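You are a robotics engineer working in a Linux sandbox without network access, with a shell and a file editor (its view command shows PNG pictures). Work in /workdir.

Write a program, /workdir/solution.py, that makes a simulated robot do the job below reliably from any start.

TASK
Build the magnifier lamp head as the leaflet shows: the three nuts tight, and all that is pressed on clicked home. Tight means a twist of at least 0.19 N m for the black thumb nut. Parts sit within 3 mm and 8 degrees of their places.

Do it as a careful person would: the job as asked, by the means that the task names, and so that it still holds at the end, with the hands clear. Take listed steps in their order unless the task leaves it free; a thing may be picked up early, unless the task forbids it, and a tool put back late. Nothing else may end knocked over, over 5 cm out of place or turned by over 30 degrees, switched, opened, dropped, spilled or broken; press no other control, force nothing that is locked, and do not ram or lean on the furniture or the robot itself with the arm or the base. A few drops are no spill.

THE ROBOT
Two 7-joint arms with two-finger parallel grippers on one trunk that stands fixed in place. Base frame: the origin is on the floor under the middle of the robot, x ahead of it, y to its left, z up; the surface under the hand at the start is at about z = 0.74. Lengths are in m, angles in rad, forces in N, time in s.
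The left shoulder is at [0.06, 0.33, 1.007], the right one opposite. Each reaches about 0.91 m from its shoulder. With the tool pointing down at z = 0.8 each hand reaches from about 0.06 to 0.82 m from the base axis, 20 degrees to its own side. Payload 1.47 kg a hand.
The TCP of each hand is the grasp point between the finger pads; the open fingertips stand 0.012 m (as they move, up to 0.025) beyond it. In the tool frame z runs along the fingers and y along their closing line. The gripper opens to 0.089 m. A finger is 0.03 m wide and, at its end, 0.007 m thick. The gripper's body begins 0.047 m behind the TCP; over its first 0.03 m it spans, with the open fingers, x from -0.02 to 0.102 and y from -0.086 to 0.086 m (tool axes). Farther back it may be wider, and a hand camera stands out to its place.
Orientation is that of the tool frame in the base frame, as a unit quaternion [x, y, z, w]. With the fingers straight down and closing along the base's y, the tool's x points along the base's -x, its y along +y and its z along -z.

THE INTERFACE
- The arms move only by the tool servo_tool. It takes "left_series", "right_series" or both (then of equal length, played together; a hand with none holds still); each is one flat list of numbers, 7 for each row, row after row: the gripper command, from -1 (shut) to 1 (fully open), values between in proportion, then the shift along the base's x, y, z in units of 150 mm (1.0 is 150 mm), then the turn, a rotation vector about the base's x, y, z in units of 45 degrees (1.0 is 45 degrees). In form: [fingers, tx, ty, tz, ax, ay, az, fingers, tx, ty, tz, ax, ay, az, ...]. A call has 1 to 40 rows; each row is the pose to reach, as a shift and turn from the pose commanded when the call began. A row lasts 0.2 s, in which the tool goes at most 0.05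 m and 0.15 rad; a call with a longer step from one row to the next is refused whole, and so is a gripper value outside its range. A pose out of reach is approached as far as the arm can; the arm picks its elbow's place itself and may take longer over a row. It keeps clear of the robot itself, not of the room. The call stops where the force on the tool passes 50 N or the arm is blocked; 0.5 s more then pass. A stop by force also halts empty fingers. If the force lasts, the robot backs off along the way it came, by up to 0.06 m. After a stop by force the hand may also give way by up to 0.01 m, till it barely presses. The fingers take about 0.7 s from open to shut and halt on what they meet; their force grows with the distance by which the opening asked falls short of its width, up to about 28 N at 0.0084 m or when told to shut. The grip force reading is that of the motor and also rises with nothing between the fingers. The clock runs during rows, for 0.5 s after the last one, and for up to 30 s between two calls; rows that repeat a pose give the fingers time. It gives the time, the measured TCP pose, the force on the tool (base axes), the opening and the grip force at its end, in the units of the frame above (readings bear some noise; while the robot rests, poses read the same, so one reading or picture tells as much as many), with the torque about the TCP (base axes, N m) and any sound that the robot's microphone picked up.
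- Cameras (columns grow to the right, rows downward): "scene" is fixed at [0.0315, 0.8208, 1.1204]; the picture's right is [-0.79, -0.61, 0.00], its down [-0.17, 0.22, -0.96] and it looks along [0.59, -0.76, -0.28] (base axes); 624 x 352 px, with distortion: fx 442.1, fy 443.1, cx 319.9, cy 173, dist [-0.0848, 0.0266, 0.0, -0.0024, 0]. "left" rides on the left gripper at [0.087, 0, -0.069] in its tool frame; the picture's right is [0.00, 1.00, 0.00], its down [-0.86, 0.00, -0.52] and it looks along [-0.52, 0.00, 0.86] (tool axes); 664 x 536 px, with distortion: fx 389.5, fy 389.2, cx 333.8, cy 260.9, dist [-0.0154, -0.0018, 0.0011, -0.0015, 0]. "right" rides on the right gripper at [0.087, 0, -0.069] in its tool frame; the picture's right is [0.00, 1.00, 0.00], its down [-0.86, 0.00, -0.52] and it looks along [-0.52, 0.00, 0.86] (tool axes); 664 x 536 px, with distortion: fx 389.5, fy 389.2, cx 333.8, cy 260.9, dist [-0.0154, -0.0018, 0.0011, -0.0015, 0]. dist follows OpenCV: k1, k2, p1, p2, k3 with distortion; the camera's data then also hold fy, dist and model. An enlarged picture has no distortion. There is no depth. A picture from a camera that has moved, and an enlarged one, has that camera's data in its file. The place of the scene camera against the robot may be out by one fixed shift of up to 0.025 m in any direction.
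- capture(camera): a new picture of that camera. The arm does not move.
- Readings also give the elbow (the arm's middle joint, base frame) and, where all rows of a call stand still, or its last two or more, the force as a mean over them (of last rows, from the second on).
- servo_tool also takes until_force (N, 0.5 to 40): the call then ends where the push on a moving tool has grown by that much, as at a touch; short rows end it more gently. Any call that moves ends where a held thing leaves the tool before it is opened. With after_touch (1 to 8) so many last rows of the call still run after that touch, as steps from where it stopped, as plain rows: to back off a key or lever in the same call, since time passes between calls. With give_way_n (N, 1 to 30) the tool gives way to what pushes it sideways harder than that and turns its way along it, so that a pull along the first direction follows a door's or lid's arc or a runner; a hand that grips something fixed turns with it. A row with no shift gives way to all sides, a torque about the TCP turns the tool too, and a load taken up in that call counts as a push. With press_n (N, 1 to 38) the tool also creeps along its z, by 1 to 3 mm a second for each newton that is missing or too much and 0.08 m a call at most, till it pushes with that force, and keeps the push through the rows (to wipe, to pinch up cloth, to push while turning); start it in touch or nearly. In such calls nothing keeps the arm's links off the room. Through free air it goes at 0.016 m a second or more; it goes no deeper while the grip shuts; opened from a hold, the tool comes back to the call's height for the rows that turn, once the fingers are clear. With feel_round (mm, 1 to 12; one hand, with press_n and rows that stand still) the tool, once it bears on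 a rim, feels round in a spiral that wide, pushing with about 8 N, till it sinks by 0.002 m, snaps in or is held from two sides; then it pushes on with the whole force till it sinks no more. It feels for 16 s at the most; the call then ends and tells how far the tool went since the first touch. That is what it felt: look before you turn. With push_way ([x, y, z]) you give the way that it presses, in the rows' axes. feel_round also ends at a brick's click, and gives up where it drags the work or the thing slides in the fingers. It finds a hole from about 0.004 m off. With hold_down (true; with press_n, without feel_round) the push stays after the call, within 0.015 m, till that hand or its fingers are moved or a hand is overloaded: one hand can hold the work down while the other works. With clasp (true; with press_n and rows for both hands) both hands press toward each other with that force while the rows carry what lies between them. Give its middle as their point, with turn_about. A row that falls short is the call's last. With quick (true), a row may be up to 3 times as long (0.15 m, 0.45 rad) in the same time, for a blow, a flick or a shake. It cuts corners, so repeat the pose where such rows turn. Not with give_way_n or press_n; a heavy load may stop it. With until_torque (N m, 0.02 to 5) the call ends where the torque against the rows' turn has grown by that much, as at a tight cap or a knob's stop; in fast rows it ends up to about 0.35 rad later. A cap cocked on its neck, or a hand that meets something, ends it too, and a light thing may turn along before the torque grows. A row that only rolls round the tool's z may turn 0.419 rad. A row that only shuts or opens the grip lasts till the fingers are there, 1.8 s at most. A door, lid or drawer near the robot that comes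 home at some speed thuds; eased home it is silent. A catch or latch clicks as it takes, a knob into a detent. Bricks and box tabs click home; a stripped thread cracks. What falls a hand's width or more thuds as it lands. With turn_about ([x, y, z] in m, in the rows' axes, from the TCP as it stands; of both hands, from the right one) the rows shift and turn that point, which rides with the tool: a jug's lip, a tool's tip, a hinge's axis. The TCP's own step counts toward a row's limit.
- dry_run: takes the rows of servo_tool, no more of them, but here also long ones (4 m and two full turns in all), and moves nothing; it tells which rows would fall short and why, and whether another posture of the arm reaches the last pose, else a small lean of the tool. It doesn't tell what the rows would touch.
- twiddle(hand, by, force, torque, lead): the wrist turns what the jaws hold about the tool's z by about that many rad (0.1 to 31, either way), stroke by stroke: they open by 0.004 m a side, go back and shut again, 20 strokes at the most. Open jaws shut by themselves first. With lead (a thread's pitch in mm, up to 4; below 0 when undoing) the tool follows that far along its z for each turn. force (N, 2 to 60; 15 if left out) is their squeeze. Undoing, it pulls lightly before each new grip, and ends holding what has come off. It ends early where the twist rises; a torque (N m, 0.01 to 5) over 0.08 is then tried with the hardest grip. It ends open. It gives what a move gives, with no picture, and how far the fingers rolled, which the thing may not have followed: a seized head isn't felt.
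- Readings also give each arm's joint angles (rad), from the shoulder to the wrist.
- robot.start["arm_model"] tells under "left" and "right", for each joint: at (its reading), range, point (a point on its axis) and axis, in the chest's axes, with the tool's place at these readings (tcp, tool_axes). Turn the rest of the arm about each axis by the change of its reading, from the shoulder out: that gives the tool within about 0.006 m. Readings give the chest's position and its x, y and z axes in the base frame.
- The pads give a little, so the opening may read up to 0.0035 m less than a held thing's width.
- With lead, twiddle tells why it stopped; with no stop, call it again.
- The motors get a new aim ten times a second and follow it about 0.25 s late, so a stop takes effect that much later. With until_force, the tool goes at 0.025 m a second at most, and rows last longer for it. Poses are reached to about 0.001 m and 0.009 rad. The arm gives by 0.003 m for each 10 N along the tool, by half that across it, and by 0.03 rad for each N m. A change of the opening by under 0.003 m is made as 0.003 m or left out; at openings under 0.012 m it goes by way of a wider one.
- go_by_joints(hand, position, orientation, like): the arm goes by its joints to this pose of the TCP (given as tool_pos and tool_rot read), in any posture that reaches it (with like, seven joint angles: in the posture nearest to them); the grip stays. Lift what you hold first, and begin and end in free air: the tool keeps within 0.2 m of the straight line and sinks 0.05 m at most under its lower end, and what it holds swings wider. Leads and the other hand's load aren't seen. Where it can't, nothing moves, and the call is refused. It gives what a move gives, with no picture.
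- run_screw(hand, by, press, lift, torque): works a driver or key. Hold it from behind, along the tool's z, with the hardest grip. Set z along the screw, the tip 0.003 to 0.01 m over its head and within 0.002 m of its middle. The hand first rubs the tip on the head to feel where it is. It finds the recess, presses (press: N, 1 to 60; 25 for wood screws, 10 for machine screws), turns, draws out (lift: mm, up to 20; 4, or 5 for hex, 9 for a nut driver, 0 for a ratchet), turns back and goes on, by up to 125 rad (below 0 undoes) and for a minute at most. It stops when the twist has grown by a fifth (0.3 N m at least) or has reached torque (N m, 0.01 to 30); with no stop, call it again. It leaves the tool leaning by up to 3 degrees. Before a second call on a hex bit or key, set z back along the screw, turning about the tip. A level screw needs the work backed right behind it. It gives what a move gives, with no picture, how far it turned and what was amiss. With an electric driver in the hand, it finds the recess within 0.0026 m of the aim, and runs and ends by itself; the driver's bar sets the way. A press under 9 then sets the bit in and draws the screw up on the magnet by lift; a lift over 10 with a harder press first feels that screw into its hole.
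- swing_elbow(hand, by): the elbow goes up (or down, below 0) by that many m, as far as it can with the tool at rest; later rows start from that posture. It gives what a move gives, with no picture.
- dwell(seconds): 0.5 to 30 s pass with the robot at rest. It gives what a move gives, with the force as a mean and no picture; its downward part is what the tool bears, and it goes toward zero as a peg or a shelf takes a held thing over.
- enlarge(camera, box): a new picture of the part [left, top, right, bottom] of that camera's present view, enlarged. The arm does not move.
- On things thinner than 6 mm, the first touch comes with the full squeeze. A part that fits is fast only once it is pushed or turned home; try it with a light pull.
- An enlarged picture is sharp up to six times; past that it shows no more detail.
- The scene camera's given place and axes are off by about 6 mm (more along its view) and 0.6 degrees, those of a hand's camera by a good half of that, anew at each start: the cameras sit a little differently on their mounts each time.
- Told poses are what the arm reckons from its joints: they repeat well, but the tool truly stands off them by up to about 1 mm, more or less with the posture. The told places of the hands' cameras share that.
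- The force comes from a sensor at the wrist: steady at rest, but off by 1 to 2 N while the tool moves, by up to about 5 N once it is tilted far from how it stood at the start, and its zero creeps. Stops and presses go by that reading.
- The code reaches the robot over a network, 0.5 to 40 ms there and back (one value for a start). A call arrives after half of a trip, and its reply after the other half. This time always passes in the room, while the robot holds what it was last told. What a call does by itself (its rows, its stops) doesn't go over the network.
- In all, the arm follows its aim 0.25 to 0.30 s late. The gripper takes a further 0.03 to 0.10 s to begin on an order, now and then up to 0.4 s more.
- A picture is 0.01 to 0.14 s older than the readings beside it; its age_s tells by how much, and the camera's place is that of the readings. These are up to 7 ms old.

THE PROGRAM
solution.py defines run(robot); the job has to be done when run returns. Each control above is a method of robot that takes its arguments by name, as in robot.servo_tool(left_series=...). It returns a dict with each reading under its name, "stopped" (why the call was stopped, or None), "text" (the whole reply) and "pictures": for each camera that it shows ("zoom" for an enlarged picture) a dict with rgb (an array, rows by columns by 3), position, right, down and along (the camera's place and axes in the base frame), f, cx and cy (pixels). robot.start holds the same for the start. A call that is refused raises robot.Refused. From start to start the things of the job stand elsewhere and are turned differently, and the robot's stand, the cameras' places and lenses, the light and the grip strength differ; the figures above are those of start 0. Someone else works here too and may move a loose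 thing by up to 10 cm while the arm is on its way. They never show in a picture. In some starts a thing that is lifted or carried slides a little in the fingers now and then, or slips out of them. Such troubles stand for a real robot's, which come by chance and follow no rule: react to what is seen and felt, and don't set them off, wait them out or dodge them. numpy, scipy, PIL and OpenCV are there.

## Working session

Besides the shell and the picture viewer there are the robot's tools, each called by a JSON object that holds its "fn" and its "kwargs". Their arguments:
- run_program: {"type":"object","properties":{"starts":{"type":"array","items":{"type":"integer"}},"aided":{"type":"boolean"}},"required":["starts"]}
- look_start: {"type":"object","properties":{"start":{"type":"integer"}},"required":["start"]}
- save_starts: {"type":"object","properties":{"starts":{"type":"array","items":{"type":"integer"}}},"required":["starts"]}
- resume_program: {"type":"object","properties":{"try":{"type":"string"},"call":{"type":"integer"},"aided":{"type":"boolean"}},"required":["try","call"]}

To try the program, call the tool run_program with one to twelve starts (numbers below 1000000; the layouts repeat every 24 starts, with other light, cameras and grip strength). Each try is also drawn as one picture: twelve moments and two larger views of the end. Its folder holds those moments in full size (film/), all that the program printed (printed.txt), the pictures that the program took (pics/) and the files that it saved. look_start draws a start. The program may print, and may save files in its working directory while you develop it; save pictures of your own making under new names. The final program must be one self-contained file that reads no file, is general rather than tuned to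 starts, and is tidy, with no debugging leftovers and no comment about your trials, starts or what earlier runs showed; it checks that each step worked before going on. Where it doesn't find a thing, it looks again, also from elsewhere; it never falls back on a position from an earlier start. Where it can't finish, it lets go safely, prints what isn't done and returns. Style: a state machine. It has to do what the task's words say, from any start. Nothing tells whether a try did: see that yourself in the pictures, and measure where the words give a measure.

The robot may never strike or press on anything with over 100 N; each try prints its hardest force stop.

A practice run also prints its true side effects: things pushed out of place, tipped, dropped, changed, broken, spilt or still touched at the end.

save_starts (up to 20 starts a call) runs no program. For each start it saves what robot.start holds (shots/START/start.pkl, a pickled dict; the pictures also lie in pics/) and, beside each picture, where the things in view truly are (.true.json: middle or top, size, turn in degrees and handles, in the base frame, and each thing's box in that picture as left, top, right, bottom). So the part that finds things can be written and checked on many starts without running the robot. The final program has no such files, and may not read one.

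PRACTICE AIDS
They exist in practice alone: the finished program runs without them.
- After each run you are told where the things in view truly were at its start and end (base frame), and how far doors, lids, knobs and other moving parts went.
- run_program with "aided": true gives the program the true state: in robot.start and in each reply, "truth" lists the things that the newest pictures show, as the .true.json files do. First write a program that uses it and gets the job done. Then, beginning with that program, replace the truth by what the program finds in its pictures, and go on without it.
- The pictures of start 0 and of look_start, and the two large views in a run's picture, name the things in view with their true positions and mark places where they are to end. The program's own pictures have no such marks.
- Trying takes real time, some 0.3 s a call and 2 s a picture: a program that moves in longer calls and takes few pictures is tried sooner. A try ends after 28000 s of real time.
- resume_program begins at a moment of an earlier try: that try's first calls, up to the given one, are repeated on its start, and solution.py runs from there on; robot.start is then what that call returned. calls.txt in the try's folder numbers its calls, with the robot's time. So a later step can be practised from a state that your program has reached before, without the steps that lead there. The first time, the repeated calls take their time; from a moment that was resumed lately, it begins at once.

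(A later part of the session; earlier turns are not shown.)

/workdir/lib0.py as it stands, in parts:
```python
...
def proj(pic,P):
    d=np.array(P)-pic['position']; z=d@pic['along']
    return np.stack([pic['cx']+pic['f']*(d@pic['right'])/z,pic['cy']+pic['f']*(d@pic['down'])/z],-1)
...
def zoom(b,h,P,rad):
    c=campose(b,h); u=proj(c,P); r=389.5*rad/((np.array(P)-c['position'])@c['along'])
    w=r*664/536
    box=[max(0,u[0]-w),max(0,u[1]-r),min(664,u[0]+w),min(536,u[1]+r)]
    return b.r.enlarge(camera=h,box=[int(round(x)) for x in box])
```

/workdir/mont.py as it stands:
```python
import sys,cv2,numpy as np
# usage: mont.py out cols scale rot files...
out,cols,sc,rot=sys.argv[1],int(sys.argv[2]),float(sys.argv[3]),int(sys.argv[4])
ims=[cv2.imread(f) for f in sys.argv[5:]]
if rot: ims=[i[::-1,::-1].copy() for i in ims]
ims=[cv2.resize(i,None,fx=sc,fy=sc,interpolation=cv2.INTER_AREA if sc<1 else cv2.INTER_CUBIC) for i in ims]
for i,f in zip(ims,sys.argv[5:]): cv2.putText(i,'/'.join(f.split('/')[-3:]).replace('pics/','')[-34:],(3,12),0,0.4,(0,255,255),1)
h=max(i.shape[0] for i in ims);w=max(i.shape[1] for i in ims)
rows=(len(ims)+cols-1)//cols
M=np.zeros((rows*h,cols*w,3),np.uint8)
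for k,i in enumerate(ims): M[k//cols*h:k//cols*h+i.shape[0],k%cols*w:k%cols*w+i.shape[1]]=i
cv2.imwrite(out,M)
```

View /tmp/c.png

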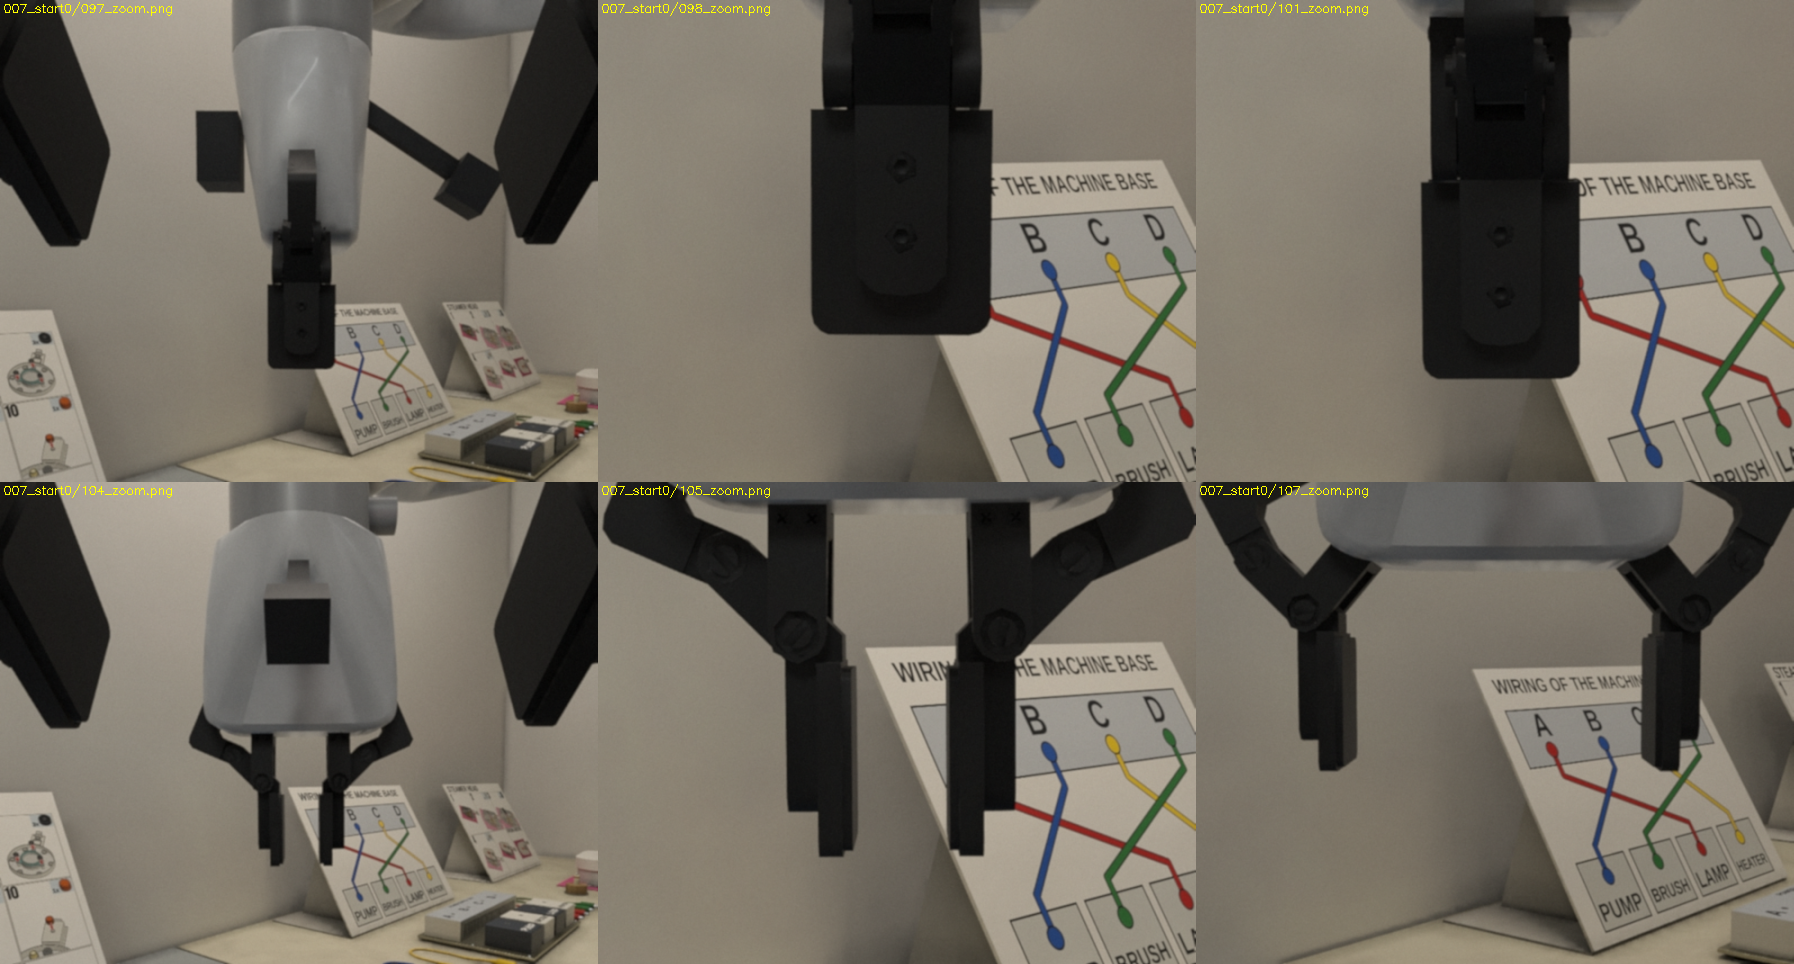

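```bash
mkdir -p /workdir/dev; cd /workdir/dev; cat > geo.py <<'E'
import numpy as np, cv2, json
from scipy.spatial.transform import Rotation as Rot
from scipy.optimize import least_squares
class V:
    def __init__(s,path):
        j=json.load(open(path[:-4]+'.json')); s.j=j; s.path=path
        s.rgb=cv2.imread(path)[...,::-1].copy()
        s.img=cv2.GaussianBlur(np.sqrt(s.rgb.astype(np.float32)+4),(0,0),0.8)
        M=np.array([j['right'],j['down'],j['along']]).T
        s.R0=Rot.from_matrix(M).as_matrix(); s.p0=np.array(j['position']); s.f=j['f']; s.c=np.array([j['cx'],j['cy']])
        s.set(np.zeros(6))
    def set(s,d,e=np.zeros(3)):
        s.R=s.R0@Rot.from_rotvec(d[3:]).as_matrix(); s.p=s.p0+s.R0@d[:3]+e
    def proj(s,P):
        q=(np.asarray(P)-s.p)@s.R; return q[...,:2]/q[...,2:]*s.f+s.c
    def ray(s,uv):
        uv=np.asarray(uv,float); d=np.concatenate([(uv-s.c)/s.f,np.ones(uv.shape[:-1]+(1,))],-1)@s.R.T; return d
    def hit(s,uv,z):
        d=s.ray(uv); return s.p+d*((z-s.p[2])/d[...,2:])
def edges(v,P,T,w):
    uv=v.proj(P); t=v.proj(P+T*1e-4)-uv; t/=np.linalg.norm(t,axis=1)[:,None]+1e-12; n=np.c_[t[:,1],-t[:,0]]
    k=np.arange(-w-1,w+2)
    S=0
    for a in(-1.5,0,1.5):
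        X=(uv[:,None]+n[:,None]*k[None,:,None]+t[:,None]*a).astype(np.float32)
        S=S+cv2.remap(v.img,X[...,0],X[...,1],cv2.INTER_LINEAR,borderMode=cv2.BORDER_REPLICATE)/3
    G=np.linalg.norm(S[:,2:]-S[:,:-2],axis=2)
    Gm=G[:,1:-1]*(G[:,1:-1]>=G[:,:-2])*(G[:,1:-1]>=G[:,2:])*np.exp(-0.5*(k[2:-2]/(0.6*w))**2)
    i=Gm.argmax(1)+1; r=np.arange(len(P)); a,b,c=G[r,i-1],G[r,i],G[r,i+1]
    off=k[1:-1][i]+0.5*(a-c)/np.minimum(a-2*b+c,-1e-6)
    ok=(Gm.max(1)>0.25)&(uv>3).all(1)&(uv[:,0]<v.rgb.shape[1]-3)&(uv[:,1]<v.rgb.shape[0]-3)
    return uv+n*off[:,None],n,ok
def circ(c,r,n=60,a0=0,a1=360):
    a=np.radians(np.linspace(a0,a1,n,endpoint=False)); return np.array(c)+r*np.c_[np.cos(a),np.sin(a),0*a],np.c_[-np.sin(a),np.cos(a),0*a]
def seg(a,b,n=10,m=0.1):
    a=np.array(a,float);b=np.array(b,float); t=np.linspace(m,1-m,n)[:,None]; return a+(b-a)*t,np.tile((b-a)/np.linalg.norm(b-a),(n,1))
def rect(x0,x1,y0,y1,z,n=8):
    C=[(x0,y0,z),(x1,y0,z),(x1,y1,z),(x0,y1,z)]; return [seg(C[i],C[(i+1)%4],n) for i in range(4)]
def cat(L): return np.concatenate([l[0] for l in L]),np.concatenate([l[1] for l in L])
def draw(v,P,sc=1.5,col=(0,0,255),im=None):
    if im is None: im=cv2.resize(v.rgb[...,::-1],None,fx=sc,fy=sc,interpolation=cv2.INTER_CUBIC)
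    for u in (v.proj(P)+0.5)*sc-0.5:
        if abs(u).max()<1e4: cv2.circle(im,(int(u[0]*16),int(u[1]*16)),16,col,-1,cv2.LINE_AA,4)
    return im
def grid(ims,cols):
    while len(ims)%cols: ims=ims+[ims[0]*0]
    return np.vstack([np.hstack(ims[i:i+cols]) for i in range(0,len(ims),cols)])
E
cat > m1.py <<'E'
from geo import *
import glob
vs=[V(f) for f in sorted(glob.glob('../runs/006_start0/pics/*zoom.png'))]
# orange dots
def dots(v):
    a=v.rgb.astype(float); s=(a[...,0]-a[...,2])/(a[...,0]+a[...,2]+20); m=(s>0.3)&(a[...,1]>0.55*a[...,0])
    n,l,st,c=cv2.connectedComponentsWithStats(m.astype(np.uint8)); return [c[i] for i in range(1,n) if 40<st[i,4]<400]
obs=[]
for k,v in enumerate(vs[:5]):
    for u in dots(v):
        P=v.hit(u,0.755)-[0.6,0.05,0]; r=np.hypot(*P[:2]); a=np.degrees(np.arctan2(P[1],P[0]))
        if abs(r-0.087)<0.01: obs.append((k,u,np.radians(round((a-30)/60)*60+30)))
print(len(obs))
def res(x):
    out=[]
    for k,v in enumerate(vs[:5]): v.set(x[5:11],x[11+3*k:14+3*k])
    for k,u,a in obs: out+=list(vs[k].proj([x[0]+x[3]*np.cos(a+x[4]),x[1]+x[3]*np.sin(a+x[4]),x[2]])-u)
    return np.r_[out,x[5:8]/0.003*0.3,x[8:11]/0.006*0.3,x[11:]/0.0005*0.3]
s=least_squares(res,np.r_[0.6,0.05,0.755,0.087,0,np.zeros(21)],x_scale=1e-3,loss='soft_l1',f_scale=0.4)
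np.set_printoptions(precision=2,suppress=True,linewidth=150)
print(s.x*1000); print(res(s.x)[:2*len(obs)])
np.save('cal0.npy',s.x)
E
python3 m1.py; cd ..; python3 - <<'E'
import json,pickle
for s in (0,24,1,25):
    st=pickle.load(open(f'shots/{s}/start.pkl','rb'))
    print(s,st['left_tool_pos'],[ (t['name'][:6],t['centre'][:2]) for t in json.load(open(f'shots/{s}/pics/000_scene.true.json'))['things']][:5])
E
```

```text
23
[606.1   57.02 759.21  82.75   2.38  -1.01   1.8   -3.11   0.82   7.1    0.77   0.12  -0.14  -0.41   0.     0.11   0.02  -0.     0.29   0.01  -0.06
  -0.17   0.28  -0.05  -0.08   0.06]
[ 0.02 -0.02 -0.09  0.11  0.09 -0.1  -0.1  -0.04  0.06  0.07 -0.13 -0.21  0.06  0.16 -0.05 -0.03  0.19  0.13  0.   -0.   -0.16 -0.11  0.07  0.06
  0.01  0.18  0.19 -0.12 -0.04 -0.04  0.06 -0.22  0.07  0.05 -0.1   0.19 -0.09  0.03 -0.06  0.15  0.   -0.15  0.04 -0.07  0.03  0.05]
0 [0.4241, 0.1857, 1.007] [('cushio', [0.712, -0.314]), ('magnif', [0.526, -0.309]), ('clamp ', [0.741, -0.133]), ('black ', [0.473, 0.191]), ('black ', [0.467, -0.019])]
24 [0.465, 0.2867, 1.0182] [('cushio', [0.712, -0.314]), ('magnif', [0.526, -0.309]), ('clamp ', [0.741, -0.133]), ('black ', [0.473, 0.191]), ('black ', [0.467, -0.019])]
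1 [0.4385, 0.1485, 1.0151] [('cushio', [0.789, -0.276]), ('magnif', [0.636, -0.3]), ('clamp ', [0.741, -0.133]), ('black ', [0.541, -0.093]), ('black ', [0.476, 0.037])]
25 [0.4148, 0.2058, 1.0877] [('cushio', [0.789, -0.276]), ('magnif', [0.636, -0.3]), ('clamp ', [0.741, -0.133]), ('black ', [0.541, -0.093]), ('black ', [0.476, 0.037])]
```

```bash
cd /workdir/dev; cat > m2.py <<'E'
from geo import *
import glob
np.set_printoptions(precision=2,suppress=True,linewidth=150)
x=np.load('cal0.npy')
A=sorted(glob.glob('../runs/006_start0/pics/*zoom.png')); Bf=sorted(glob.glob('../runs/007_start0/pics/*zoom.png'))
vs=[V(f) for f in A]
for k,v in enumerate(vs): v.set(x[5:11],x[11+3*k:14+3*k] if k<5 else np.zeros(3))
nv=[V(f) for f in Bf[:9]]
for v in nv: v.set(x[5:11])
C=np.r_[x[:2],0.75]
def tri(*obs):
    # obs: (view,u,v in rotated montage pixel coords / scale)
    M=np.zeros((3,3));b=np.zeros(3);L=[]
    for v,u,w in obs:
        d=v.ray([663-u,535-w]); d/=np.linalg.norm(d); Q=np.eye(3)-np.outer(d,d); M+=Q;b+=Q@v.p;L.append((Q,v.p))
    P=np.linalg.solve(M,b); return (P-C)*1000,np.array([np.linalg.norm(Q@(P-p))*1000 for Q,p in L])
if __name__=='__main__':
    a,b,c=nv[:3]
    print('fuse bay near-left top',tri((a,254,232),(b,903-664,264),(c,1633-1328,203)))
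    print('fuse bay far-right top',tri((a,354,184),(b,958-664,201),(c,1748-1328,210)))
    print('drv far-left top',tri((a,221,260),(b,888-664,292),(c,1589-1328,205)))
    print('drv far-right top',tri((a,386,259),(b,1031-664,240),(c,1711-1328,281)))
    print('drv near-left top',tri((a,213,375),(c,1493-1328,281)))
    print('peg far-left',tri((a,229,166),(b,841-664,219),(c,1662-1328,141)))
    print('peg far-right',tri((a,380,165),(b,974-664,178),(c,1780-1328,203)))
    print('peg near-right',tri((a,390,380),(b,1123-664,319),(c,1604-1328,372)))
    print('plate far-right',tri((a,421,167),(b,992-664,180),(c,1832-1328,228)))
    d,e,f,g=vs[0],vs[1],vs[4],vs[5]
    s=1.2
    print('stud far top',tri((d,385/s,170/s),(e,(1180-797)/s,170/s),(f,500/s,(847-643)/s),(g,(1184-797)/s,(831-643)/s)))
    print('stud right top',tri((d,548/s,430/s),(e,(1346-797)/s,388/s),(g,(1346-797)/s,(950-643)/s)))
    print('pillar right top',tri((e,(1338-797)/s,412/s),(g,(1340-797)/s,(995-643)/s)))
E
python3 m2.py
cat > m3.py <<'E'
from m2 import *
names=['rim_o','rim_i','seat_o','seat_i','hole_top','sock_o','sock_i']
g0=np.array([[104.5,28],[101.5,28],[49,19],[46,19],[38,9],[11.5,14],[9.5,14]])*1e-3
def model(k,r,z):
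    if k<5: return circ(C+[0,0,z],r,120)
    return cat([circ(C+[x[3]*np.cos(a),x[3]*np.sin(a),z],r,20) for a in np.radians(np.arange(30,360,60))+x[4]])
ims=[None]*6
for k,n in enumerate(names):
    p=g0[k].copy()
    for w in (6,4,3,3):
        E=[edges(v,*model(k,*p),w) for v in vs]
        f=lambda p:np.concatenate([(((v.proj(model(k,*p)[0])-e[0])*e[1]).sum(1))[e[2]] for v,e in zip(vs,E)])
        s=least_squares(f,p,x_scale=1e-3,loss='cauchy',f_scale=0.7); p=s.x
    print(n,p*1000,np.median(abs(s.fun)))
    for i,v in enumerate(vs): ims[i]=draw(v,model(k,*p)[0],1.3,im=ims[i])
cv2.imwrite('/tmp/a.png',grid([ims[1],ims[5]],2))
E
python3 m3.py
```

```text
fuse bay near-left top (array([154.5 ,  11.28,  14.11]), array([0.53, 0.27, 0.27]))
fuse bay far-right top (array([170.12, -11.63,  14.21]), array([0.14, 0.05, 0.18]))
drv far-left top (array([146.54,  18.49,  14.45]), array([0.29, 0.15, 0.19]))
drv far-right top (array([146.79, -18.6 ,  14.36]), array([0.17, 0.2 , 0.03]))
drv near-left top (array([115.45,  18.64,  14.04]), array([0.44, 0.44]))
peg far-left (array([173.5 ,  18.08,  17.02]), array([0.12, 0.13, 0.15]))
peg far-right (array([173.52, -17.92,  17.34]), array([0.15, 0.23, 0.3 ]))
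peg near-right (array([111.96, -18.32,  17.18]), array([0.44, 0.08, 0.36]))
plate far-right (array([182.  , -28.38,   8.77]), array([0.27, 0.2 , 0.4 ]))
stud far top (array([58.86, -0.1 , 46.98]), array([0.25, 0.22, 0.24, 0.55]))
stud right top (array([-29.39, -51.5 ,  46.55]), array([0.14, 0.09, 0.17]))
pillar right top (array([-30.19, -51.69,  30.21]), array([0.19, 0.19]))
rim_o [104.1   26.81] 0.6935233753475619
rim_i [99.65 28.88] 0.12170974924992481
seat_o [48.34 20.75] 0.21606412024958235
seat_i [45.1  18.59] 0.4742449972112718
hole_top [38.08  8.92] 0.1196206953792162
sock_o [11.75 15.6 ] 0.3810951458701961
sock_i [ 9.18 13.86] 0.3491844081957559
```

View /tmp/a.png

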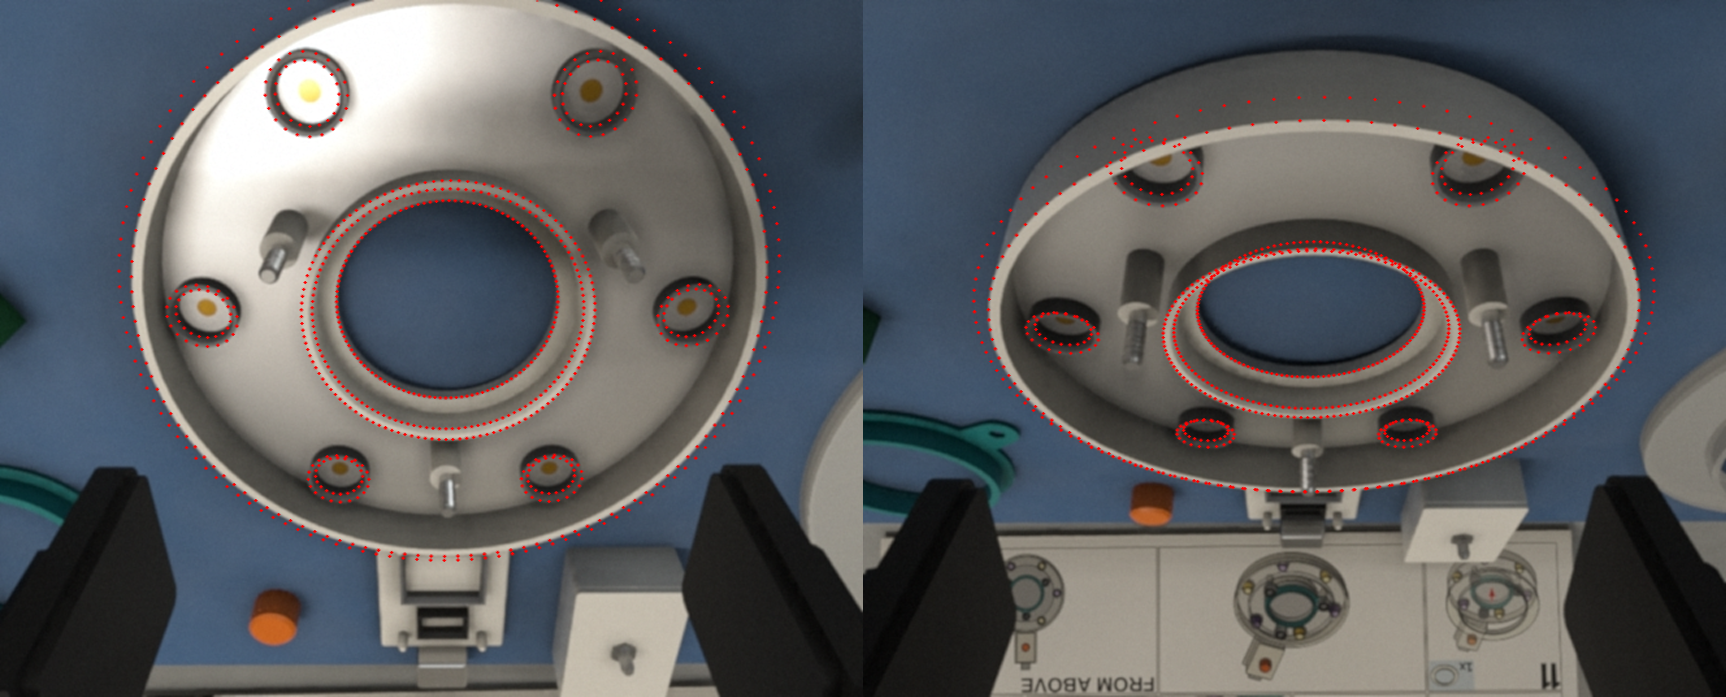

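```bash
cd /workdir/dev; cat > m4.py <<'E'
from m2 import *
from scipy.ndimage import maximum_filter
def gradimg(v):
    if not hasattr(v,'gx'): v.gx=cv2.Sobel(v.img,cv2.CV_32F,1,0)/8; v.gy=cv2.Sobel(v.img,cv2.CV_32F,0,1)/8
def energy(v,P,T):
    gradimg(v); uv=v.proj(P); t=v.proj(P+T*1e-4)-uv; t/=np.linalg.norm(t,axis=1)[:,None]; X=uv.astype(np.float32)[None]
    gx=cv2.remap(v.gx,X[...,0],X[...,1],1)[0]; gy=cv2.remap(v.gy,X[...,0],X[...,1],1)[0]
    g=np.linalg.norm(gx*t[:,1:]-gy*t[:,:1],axis=1); return np.sqrt(g).mean()
def scan(views,fn,rs,zs,top=8):
    E=np.array([[np.mean([energy(v,*fn(r/1e3,z/1e3)) for v in views]) for z in zs] for r in rs])
    pk=np.argwhere(E==maximum_filter(E,7)); pk=sorted(pk,key=lambda i:-E[tuple(i)])[:top]
    return ' '.join(f'(r{rs[i]:.1f} z{zs[j]:.1f} {E[i,j]:.2f})' for i,j in pk)
if __name__=='__main__':
  print('rim',scan(vs,lambda r,z:circ(C+[0,0,z],r,120),np.arange(92,105,.2),np.arange(-2,36,.3),6))
  print('seat',scan(vs,lambda r,z:circ(C+[0,0,z],r,90),np.arange(35,52,.2),np.arange(-2,26,.3),8))
  print('sock',scan(vs,lambda r,z:cat([circ(C+[x[3]*np.cos(a),x[3]*np.sin(a),z],r,20) for a in np.radians(np.arange(30,360,60))+x[4]]),np.arange(2,14,.15),np.arange(5,20,.3),6))
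E
python3 m4.py
```

```text
rim (r99.6 z28.9 1.37) (r96.4 z28.6 1.25) (r96.6 z9.1 0.87) (r95.0 z33.4 0.82) (r99.6 z4.0 0.73) (r92.2 z14.2 0.58)
seat (r38.0 z9.1 1.31) (r37.8 z5.5 1.08) (r48.4 z20.8 1.04) (r45.8 z20.8 0.84) (r45.4 z18.1 0.84) (r47.6 z17.2 0.78) (r36.8 z2.8 0.78) (r48.4 z9.4 0.72)
sock (r8.7 z10.7 1.17) (r3.0 z9.2 1.13) (r11.9 z10.1 1.11) (r10.8 z7.1 1.04) (r9.9 z7.4 1.04) (r11.9 z15.5 0.97)
```

```bash
cd /workdir; cat > lib1.py <<'E'
import numpy as np, cv2
from scipy.spatial.transform import Rotation as Rot
np.set_printoptions(precision=4,suppress=True,linewidth=170)
DOWN=Rot.from_quat([0,1,0,0])
def ori(yaw=0,pitch=0):
    return Rot.from_euler('z',yaw,degrees=True)*Rot.from_euler('y',-pitch,degrees=True)*DOWN
def tipz(gap): return 0.012+np.sqrt(0.055**2-(gap/2-0.00895)**2)-0.04204
CAM=np.array([0.087,0,-0.069]); ALONG=np.array([-0.517,0,0.856])
class Hd:
    def __init__(s,robot,S,h):
        s.r=robot; s.S=S; s.h=h; s.g=1; s.yaw=0
    def upd(s,r): s.S.update(r); s.text=r['text']; return r
    @property
    def pos(s): return np.array(s.S[s.h+'_tool_pos'])
    @property
    def rot(s): return Rot.from_quat(s.S[s.h+'_tool_rot'])
    @property
    def F(s): return np.array(s.S[s.h+'_contact_force'])
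    @property
    def gap(s): return s.S[s.h+'_finger_gap']
    def extra(s): return ' | '.join(l for l in s.text.split('\n') if not l.startswith(('left_','right_','chest','time_s','left joints','right joints')))
    def say(s,t): print(t,'pos',s.pos,'F',s.F,'T',s.S[s.h+'_torque'],'gap',s.gap,'gf',s.S[s.h+'_grasp_force'],'t',s.S['time_s'],s.extra())
    def rel(s,d,rv=(0,0,0),step=0.04,astep=0.14,hold=0,**kw):
        d=np.array(d,float);rv=np.array(rv,float)
        n=int(max(1,np.ceil(np.linalg.norm(d)/step),np.ceil(np.linalg.norm(rv)/astep)))
        rows=[]
        for i in list(range(1,n+1))+[n]*hold: rows+=[s.g]+list(d*i/n/0.15)+list(rv*i/n/(np.pi/4))
        return s.upd(s.r.servo_tool(**{s.h+'_series':[float(x) for x in rows]},**kw))
    def move(s,p,R=None,**kw):
        return s.rel(np.array(p)-s.pos,np.zeros(3) if R is None else (R*s.rot.inv()).as_rotvec(),**kw)
    def settle(s,p,R,tol=0.0004):
        for i in range(5):
            s.move(p,R)
            if np.linalg.norm((s.pos-p)[:2])<tol: break
    def grip(s,gap,hold=0):
        s.g=float(np.clip(gap/0.0444-1,-1,1)); return s.rel([0,0,0],hold=hold)
    def travel(s,p,R,z=0.86):
        if s.pos[2]<z-0.005: s.move([*s.pos[:2],z])
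        s.move([p[0],p[1],max(z,p[2])],R)
        if p[2]<z: s.move(p,R)
    def zoom(s,P,rad):
        R=s.rot; d=R.inv().apply(np.array(P)-s.pos)-CAM; z=d@ALONG
        u=np.array([333.8+389.5*d[1]/z,260.9+389.5*(d@[-0.856,0,-0.517])/z]); r=389.5*rad/z; w=r*664/536
        box=[max(0,u[0]-w),max(0,u[1]-r),min(664,u[0]+w),min(536,u[1]+r)]
        r=s.r.enlarge(camera=s.h,box=[int(round(x)) for x in box]); s.S['truth']=r.get('truth'); return r
    def truth(s,name):
        r=s.r.capture(camera='scene')
        print('   TRUTH',[(t['name'][:9],t['centre'],t['yaw'],t['tilt']) for t in r['truth'] if name in t['name']])
def hands(robot):
    S=dict(robot.start); return Hd(robot,S,'left'),Hd(robot,S,'right')
E
cat lib1.py > solution.py; cat >> solution.py <<'E'
H=np.array([0.6061,0.0570,0.75])
def ringjob(a,name,c,ro,ri,ztip,ang,ang2,zplace):
    mid=(np.sqrt(ri**2-0.015**2)+ro)/2
    u=np.array([np.cos(np.radians(ang)),np.sin(np.radians(ang)),0])
    R=ori(ang-270,0); p=np.r_[c,0]+u*mid; p[2]=ztip+tipz(0.01)
    a.grip(0.022); a.travel(p+[0,0,0.02],R); a.settle(p+[0,0,0.02],R); a.rel([0,0,-0.02],until_force=4); a.say(name+' down')
    a.grip(0); a.say('gripped'); a.rel([0,0,0.04]); a.say('lifted'); a.zoom(a.pos+[0,0,-0.025]-u*mid,0.06); a.truth(name)
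    u=np.array([np.cos(np.radians(ang2)),np.sin(np.radians(ang2)),0]); R=ori(ang2-270,0)
    q=H+u*mid; q[2]=p[2]+zplace+0.006
    a.travel(q,R); a.settle(q,R); a.truth(name); a.zoom(H+[0,0,0.02],0.07)
    a.rel([0,0,-0.03],step=0.002,until_force=3); a.say('placed'); a.truth(name)
    a.rel([0,0,0.0008]);a.grip(0.02); a.say('opened'); a.rel([0,0,0.06]); a.truth(name); a.zoom(H+[0,0,0.02],0.07)
def run(robot):
    L,a=hands(robot)
    L.move([0.4,0.3,1.0],ori(10))
    a.grip(0); a.travel([0.55,-0.1,0.785],ori(-30)); a.say('above mat')
    a.rel([0,0,-0.02],step=0.001,until_force=2); a.say('touch'); a.rel([0,0,0],hold=3);a.say('rest')
    a.rel([0,0,-0.003],hold=3); a.say('3mm more'); a.rel([0,0,0.003],hold=3); a.say('back')
    a.rel([0,0,0],hold=5,press_n=20); a.say('press20'); a.rel([0,0,0],hold=3);a.say('rest')
    a.rel([0,0,0.05]); a.say('up 50')
    ringjob(a,'cushion',[0.712,-0.314],0.045,0.040,0.754,180,180,0.021)
    ringjob(a,'lens',[0.526,-0.309],0.045,0.040,0.758,180,180,0.021)
    ringjob(a,'clamp',[0.7405,-0.133],0.0425,0.039,0.755,180,180,0.047)
E
```

```text
(no output)
```

{"fn": "run_program", "kwargs": {"starts": [0], "aided": true}}

```text
start 0: the program ran to its end; ended at 89 s after 89 calls; force stops 0; side effects: none; picture: runs/008_start0/film.png
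truly, at the start (base frame, m): cushion ring middle [0.712, -0.314, 0.754], turned -44.0 degrees; magnifier lens middle [0.526, -0.309, 0.757], turned 35.0 degrees; clamp ring middle [0.741, -0.133, 0.756], turned -90.0 degrees; black thumb nut middle [0.473, 0.191, 0.752], turned 92.0 degrees; black thumb nut middle [0.467, -0.019, 0.747], turned 45.0 degrees; black thumb nut middle [0.567, -0.191, 0.757], turned -98.0 degrees; yellow bulb unit middle [0.539, 0.197, 0.759], turned -90.0 degrees; yellow bulb unit middle [0.626, 0.469, 0.749], turned -40.0 degrees; yellow bulb unit middle [0.502, 0.287, 0.759], turned 111.0 degrees; purple bulb unit middle [0.489, 0.345, 0.759], turned -44.0 degrees; purple bulb unit middle [0.509, 0.425, 0.759], turned 92.0 degrees; purple bulb unit middle [0.552, 0.475, 0.749], turned -154.0 degrees; lamp driver middle [0.612, -0.116, 0.76], turned 119.0 degrees; red plug-in fuse middle [0.669, -0.23, 0.755], turned -161.0 degrees; neck hood middle [0.769, 0.137, 0.768], turned -90.0 degrees; dimmer knob middle [0.769, -0.021, 0.758], turned -90.0 degrees
truly, at the end (base frame, m): cushion ring middle [0.605, 0.057, 0.762], turned -45.0 degrees; magnifier lens middle [0.606, 0.056, 0.774], turned 35.0 degrees; clamp ring middle [0.741, -0.133, 0.756], turned -90.0 degrees; black thumb nut middle [0.473, 0.191, 0.752], turned 92.0 degrees; black thumb nut middle [0.467, -0.019, 0.747], turned 45.0 degrees; black thumb nut middle [0.567, -0.191, 0.757], turned -98.0 degrees; yellow bulb unit middle [0.539, 0.197, 0.759], turned -90.0 degrees; yellow bulb unit middle [0.626, 0.469, 0.749], turned -40.0 degrees; yellow bulb unit middle [0.502, 0.287, 0.759], turned 111.0 degrees; purple bulb unit middle [0.489, 0.345, 0.759], turned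 -44.0 degrees; purple bulb unit middle [0.509, 0.425, 0.759], turned 92.0 degrees; purple bulb unit middle [0.552, 0.475, 0.749], turned -154.0 degrees; lamp driver middle [0.612, -0.116, 0.76], turned 119.0 degrees; red plug-in fuse middle [0.669, -0.23, 0.755], turned -160.0 degrees; neck hood middle [0.769, 0.137, 0.768], turned -90.0 degrees; dimmer knob middle [0.769, -0.021, 0.758], turned -90.0 degrees

   TRUTH [('cushion r', [0.605, 0.057, 0.782], -44.0, 0)]
placed pos [0.5649 0.0569 0.7949] F [-0.1  0.4  0.4] T [-0.04, -0.02, 0.0] gap 0.0076 gf 28.7 t 39.7 stopped in row 8 (right hand): the force on the tool changed by as much as was asked; the commanded pose now lies on the row's line, as far along as the tool got
   TRUTH [('cushion r', [0.606, 0.057, 0.771], -44.0, 0)]
opened pos [0.5651 0.0569 0.7958] F [0.  0.1 0.4] T [-0.01, 0.0, 0.0] gap 0.0196 gf 0.1 t 41.4 
   TRUTH [('cushion r', [0.605, 0.057, 0.762], -45.0, 0)]
lens down pos [ 0.4843 -0.3095  0.783 ] F [0.  0.  0.4] T [0.02, 0.0, 0.01] gap 0.0223 gf 0.1 t 50.1 
gripped pos [ 0.4852 -0.3087  0.783 ] F [0.2 0.9 0.4] T [-0.05, 0.05, 0.02] gap 0.0067 gf 27.9 t 51.0 
lifted pos [ 0.4846 -0.3094  0.8234] F [ 0.3  0.3 -0.8] T [-0.03, 0.08, 0.0] gap 0.0067 gf 28.3 t 51.8 
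   TRUTH [('magnifier', [0.525, -0.31, 0.798], 35.0, 0)]
   TRUTH [('magnifier', [0.606, 0.057, 0.784], 35.0, 0)]
placed pos [0.565  0.0569 0.7999] F [0.2 0.1 0.3] T [-0.02, 0.02, 0.01] gap 0.0067 gf 28.4 t 59.6 stopped in row 7 (right hand): the force on the tool changed by as much as was asked; the commanded pose now lies on the row's line, as far along as the tool got
   TRUTH [('magnifier', [0.606, 0.056, 0.775], 35.0, 0)]
opened pos [0.5652 0.0569 0.8016] F [0.  0.4 0.3] T [-0.06, 0.0, 0.0] gap 0.0199 gf 0.1 t 62.1 
   TRUTH [('magnifier', [0.606, 0.056, 0.774], 35.0, 0)]
clamp down pos [ 0.7009 -0.1332  0.7881] F [-0.7 -0.5  1.4] T [0.03, -0.02, 0.01] gap 0.0232 gf 0.4 t 74.0 stopped in row 1 (right hand): the force on the tool changed by as much as was asked; the commanded pose now lies on the row's line, as far along as the tool got
gripped pos [ 0.7006 -0.1331  0.7879] F [-0.2  0.3  0.4] T [-0.04, -0.03, 0.01] gap 0.0 gf 21.9 t 74.9 
lifted pos [ 0.701  -0.1335  0.8272] F [-0.3  0.   0.4] T [0.0, -0.04, 0.0] gap 0.0 gf 21.3 t 76.5 
   TRUTH [('clamp rin', [0.741, -0.133, 0.756], -90.0, 0)]
   TRUTH [('clamp rin', [0.741, -0.133, 0.756], -90.0, 0)]
placed pos [0.5664 0.0573 0.8062] F [-0.2  0.   0.8] T [-0.03, -0.02, 0.01] gap 0.0 gf 21.6 t 85.9 stopped in row 15 (right hand): the force on the tool changed by as much as was asked; the commanded pose now lies on the row's line, as far along as the tool got
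   TRUTH [('clamp rin', [0.741, -0.133, 0.756], -90.0, 0)]
opened pos [0.5664 0.0571 0.8072] F [-0.3  0.3  0.4] T [-0.04, -0.04, 0.01] gap 0.0199 gf 0.0 t 87.7 
   TRUTH [('clamp rin', [0.741, -0.133, 0.756], -90.0, 0)]
```

```bash
cd /workdir; R=$(ls -d runs/* | tail -1); head -42 $R/printed.txt; Z=($(ls $R/pics/*zoom.png)); python3 mont.py /tmp/a.png 3 0.75 1 ${Z[@]}
```

```text
above mat pos [ 0.5492 -0.0999  0.7837] F [0.1 0.4 0.3] T [-0.05, 0.01, 0.0] gap 0.0 gf 21.7 t 7.4 
touch pos [ 0.5496 -0.1005  0.7744] F [-0.5  0.   0.3] T [-0.01, -0.04, 0.01] gap 0.0 gf 22.0 t 10.4 stopped in row 13 (right hand): the force on the tool changed by as much as was asked; the commanded pose now lies on the row's line, as far along as the tool got
rest pos [ 0.5498 -0.1005  0.7744] F [-0.4  0.1  0.3] T [-0.01, -0.03, 0.01] gap 0.0 gf 22.0 t 11.8 
3mm more pos [ 0.5499 -0.1003  0.7743] F [-1.9 -1.7  5.8] T [-0.09, 0.03, 0.01] gap 0.0 gf 22.2 t 13.2 
back pos [ 0.5499 -0.1003  0.7744] F [ 0.  -0.2  0.6] T [0.01, 0.01, 0.01] gap 0.0 gf 22.1 t 14.5 
press20 pos [ 0.55   -0.1002  0.7741] F [-9.7 -4.2 19.6] T [-0.17, 0.17, 0.0] gap 0.0 gf 22.3 t 16.3 
rest pos [ 0.5501 -0.1002  0.7741] F [-9.6 -4.4 19.5] T [-0.14, 0.17, 0.0] gap 0.0 gf 22.0 t 17.6 
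up 50 pos [ 0.5486 -0.1002  0.8147] F [-0.3  0.2  0.1] T [-0.03, -0.05, 0.0] gap 0.0 gf 22.2 t 18.6 
cushion down pos [ 0.6713 -0.3143  0.7788] F [0.  0.3 0.5] T [-0.04, 0.0, 0.01] gap 0.0221 gf 0.2 t 27.3 
gripped pos [ 0.6713 -0.3143  0.7787] F [0.  0.1 0.5] T [-0.02, 0.01, 0.01] gap 0.0076 gf 28.1 t 28.5 
lifted pos [ 0.6706 -0.3142  0.8173] F [-0.1  0.2 -0.3] T [-0.03, 0.0, 0.01] gap 0.0076 gf 28.2 t 29.2 
   TRUTH [('cushion r', [0.712, -0.315, 0.793], -45.0, 0)]
   TRUTH [('cushion r', [0.605, 0.057, 0.782], -44.0, 0)]
placed pos [0.5649 0.0569 0.7949] F [-0.1  0.4  0.4] T [-0.04, -0.02, 0.0] gap 0.0076 gf 28.7 t 39.7 stopped in row 8 (right hand): the force on the tool changed by as much as was asked; the commanded pose now lies on the row's line, as far along as the tool got
   TRUTH [('cushion r', [0.606, 0.057, 0.771], -44.0, 0)]
opened pos [0.5651 0.0569 0.7958] F [0.  0.1 0.4] T [-0.01, 0.0, 0.0] gap 0.0196 gf 0.1 t 41.4 
   TRUTH [('cushion r', [0.605, 0.057, 0.762], -45.0, 0)]
lens down pos [ 0.4843 -0.3095  0.783 ] F [0.  0.  0.4] T [0.02, 0.0, 0.01] gap 0.0223 gf 0.1 t 50.1 
gripped pos [ 0.4852 -0.3087  0.783 ] F [0.2 0.9 0.4] T [-0.05, 0.05, 0.02] gap 0.0067 gf 27.9 t 51.0 
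lifted pos [ 0.4846 -0.3094  0.8234] F [ 0.3  0.3 -0.8] T [-0.03, 0.08, 0.0] gap 0.0067 gf 28.3 t 51.8 
   TRUTH [('magnifier', [0.525, -0.31, 0.798], 35.0, 0)]
   TRUTH [('magnifier', [0.606, 0.057, 0.784], 35.0, 0)]
placed pos [0.565  0.0569 0.7999] F [0.2 0.1 0.3] T [-0.02, 0.02, 0.01] gap 0.0067 gf 28.4 t 59.6 stopped in row 7 (right hand): the force on the tool changed by as much as was asked; the commanded pose now lies on the row's line, as far along as the tool got
   TRUTH [('magnifier', [0.606, 0.056, 0.775], 35.0, 0)]
opened pos [0.5652 0.0569 0.8016] F [0.  0.4 0.3] T [-0.06, 0.0, 0.0] gap 0.0199 gf 0.1 t 62.1 
   TRUTH [('magnifier', [0.606, 0.056, 0.774], 35.0, 0)]
clamp down pos [ 0.7009 -0.1332  0.7881] F [-0.7 -0.5  1.4] T [0.03, -0.02, 0.01] gap 0.0232 gf 0.4 t 74.0 stopped in row 1 (right hand): the force on the tool changed by as much as was asked; the commanded pose now lies on the row's line, as far along as the tool got
gripped pos [ 0.7006 -0.1331  0.7879] F [-0.2  0.3  0.4] T [-0.04, -0.03, 0.01] gap 0.0 gf 21.9 t 74.9 
lifted pos [ 0.701  -0.1335  0.8272] F [-0.3  0.   0.4] T [0.0, -0.04, 0.0] gap 0.0 gf 21.3 t 76.5 
   TRUTH [('clamp rin', [0.741, -0.133, 0.756], -90.0, 0)]
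   TRUTH [('clamp rin', [0.741, -0.133, 0.756], -90.0, 0)]
placed pos [0.5664 0.0573 0.8062] F [-0.2  0.   0.8] T [-0.03, -0.02, 0.01] gap 0.0 gf 21.6 t 85.9 stopped in row 15 (right hand): the force on the tool changed by as much as was asked; the commanded pose now lies on the row's line, as far along as the tool got
   TRUTH [('clamp rin', [0.741, -0.133, 0.756], -90.0, 0)]
opened pos [0.5664 0.0571 0.8072] F [-0.3  0.3  0.4] T [-0.04, -0.04, 0.01] gap 0.0199 gf 0.0 t 87.7 
   TRUTH [('clamp rin', [0.741, -0.133, 0.756], -90.0, 0)]
```

View /tmp/a.png

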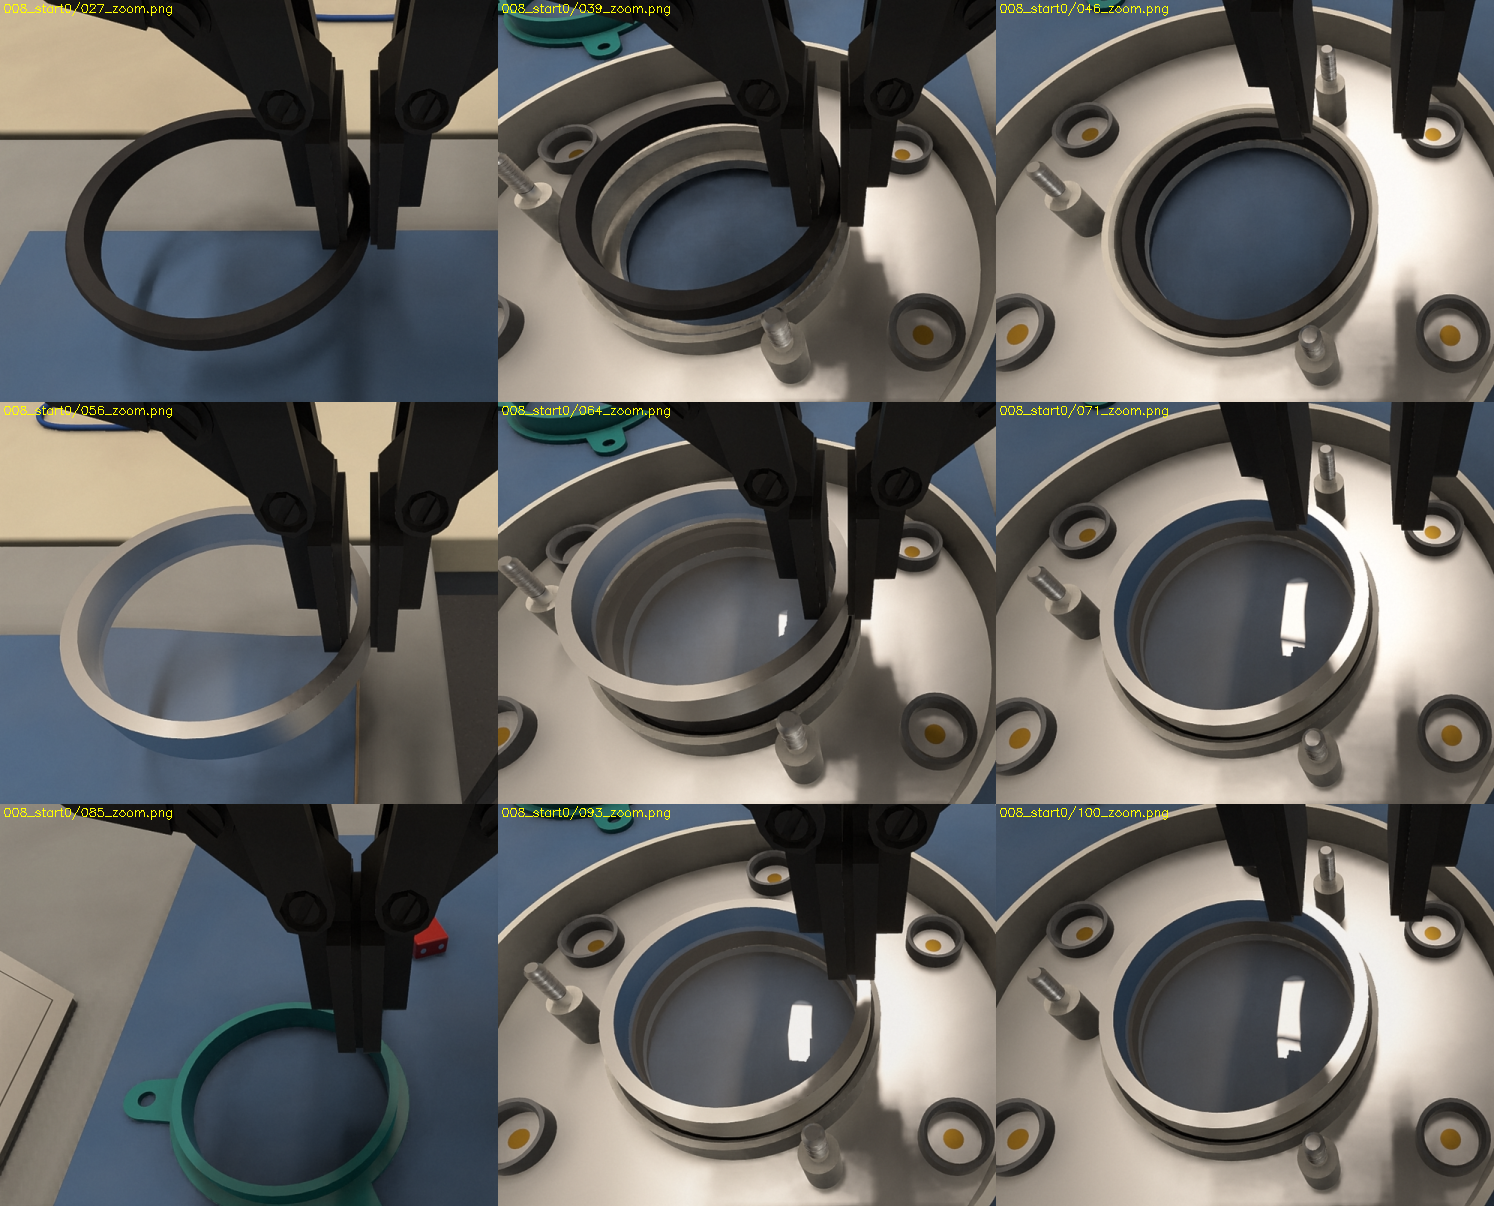

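```bash
cd /workdir/dev; cat > m5.py <<'E'
from m4 import *
from scipy.optimize import minimize
P7='../runs/007_start0/pics/'
def fitpos(v,fn,c0,ws=(14,8,5,3,3)):
    p=np.array(c0,float)
    for w in ws:
        e=edges(v,*fn(p),w)
        s=least_squares(lambda p:(((v.proj(fn(p)[0])-e[0])*e[1]).sum(1))[e[2]],p,x_scale=1e-3,loss='cauchy',f_scale=1); p=s.x
    return p,np.median(abs(s.fun))
def coarse(v,fn,c0,r=0.006):
    best=max(((energy(v,*fn(np.array(c0)+[dx,dy,0])),dx,dy) for dx in np.arange(-r,r,.0004) for dy in np.arange(-r,r,.0004)))
    return np.array(c0)+[best[1],best[2],0]
if __name__=='__main__':
  # lens, to calibrate the right camera roughly
  for f,c0,zt,nm in (('058',[0.526,-0.309,0.75],0.015,'lens'),('063',[0.526,-0.309,0.75],0.015,'lens'),('053',[0.712,-0.314,0.75],0.009,'cush')):
    v=V(P7+f+'_zoom.png'); fn=lambda p:circ(p+[0,0,zt],0.045 if nm=='lens' else 0.044,90)
    p,m=fitpos(v,fn,coarse(v,fn,c0),(5,3,3)); print(nm,p*1000,m)
    print(scan([v],lambda r,z:circ(p+[0,0,z],r,120),np.arange(36,48,.1),np.arange(-2,18,.2),7))
  v=V(P7+'067_zoom.png')
  def tp(u,w,z): return v.hit([663-u,535-w],z)
  for z in (0.751,0.753):
    E=np.array([tp(94,934-536,z),tp(548,934-536,z),tp(324,720-536,z)]); c=E.mean(0); print(z,c,np.linalg.norm(E-c,axis=1)*1000, np.linalg.norm(tp(78,934-536,z)-tp(110,934-536,z))*1000)
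  p=c-[0,0,0.003]
  print('clamp',scan([v],lambda r,z:circ(p+[0,0,z],r,120),np.arange(36,52,.1),np.arange(-2,18,.2),9))
  d=[nv[7],nv[8]]
  fn=lambda p:circ(p+[0,0,0.009],0.1045,120,-60,60)
  for u,w in ((791-664,1380-1072),(1246-664,1370-1072),(1030-664,1187-1072),(1010-664,1574-1072)): print(d[0].hit([663-u,535-w],0.758))
  best=max((np.mean([energy(v,*circ([X,Y,z],0.1044,90)) for v in d[:1]]),X,Y,z) for X in np.arange(0.665,0.70,.0007) for Y in np.arange(0.30,0.34,.0007) for z in (0.759,))
  print(best); p=np.array([best[1],best[2],0.751])
  print('diff',scan(d,lambda r,z:circ(p+[0,0,z],r,240),np.arange(68,108,.2),np.arange(-2,22,.3),12))
E
python3 m5.py
```

```text
lens [ 526.93 -305.5   746.28] 0.25425979685100597
(r40.4 z15.0 1.29) (r45.0 z15.0 1.01) (r45.1 z1.4 0.71) (r43.4 z13.4 0.69) (r44.2 z0.2 0.60) (r36.6 z6.8 0.55) (r42.0 z16.6 0.53)
lens [ 523.86 -305.47  747.05] 0.07880178670373761
(r40.4 z14.8 2.00) (r45.0 z15.0 1.87) (r42.3 z-2.0 0.97) (r40.0 z5.8 0.77) (r39.2 z14.8 0.32) (r38.0 z-1.6 0.26) (r36.7 z6.2 0.26)
cush [ 707.83 -309.63  749.58] 0.29712389072923473
(r43.8 z9.2 0.76) (r37.1 z2.2 0.75) (r38.6 z1.2 0.74) (r41.3 z-1.2 0.66) (r38.4 z10.0 0.66) (r37.3 z10.6 0.64) (r42.4 z10.2 0.62)
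0.751 [ 0.73 -0.13  0.75] [59.26 59.26 59.75] 7.206512995105113
0.753 [ 0.73 -0.13  0.75] [58.35 58.35 58.83] 7.09589882787405
clamp (r39.3 z12.8 1.15) (r42.9 z12.8 0.91) (r41.6 z11.0 0.85) (r40.3 z-0.6 0.72) (r39.1 z0.6 0.70) (r36.1 z3.0 0.62) (r45.2 z8.6 0.59) (r45.7 z8.2 0.59) (r43.1 z10.0 0.58)
[0.66 0.41 0.76]
[0.67 0.21 0.76]
[0.78 0.31 0.76]
[0.58 0.31 0.76]
(np.float64(0.9820723305998802), np.float64(0.6804000000000008), np.float64(0.3118999999999996), 0.759)
diff (r75.0 z5.5 0.73) (r75.0 z18.7 0.73) (r74.0 z7.0 0.71) (r103.6 z8.5 0.67) (r72.2 z8.5 0.56) (r73.4 z13.0 0.46) (r74.0 z15.1 0.46) (r78.0 z8.2 0.44) (r69.6 z11.5 0.44) (r68.2 z13.0 0.42) (r77.4 z15.7 0.39) (r70.6 z4.3 0.38)
```

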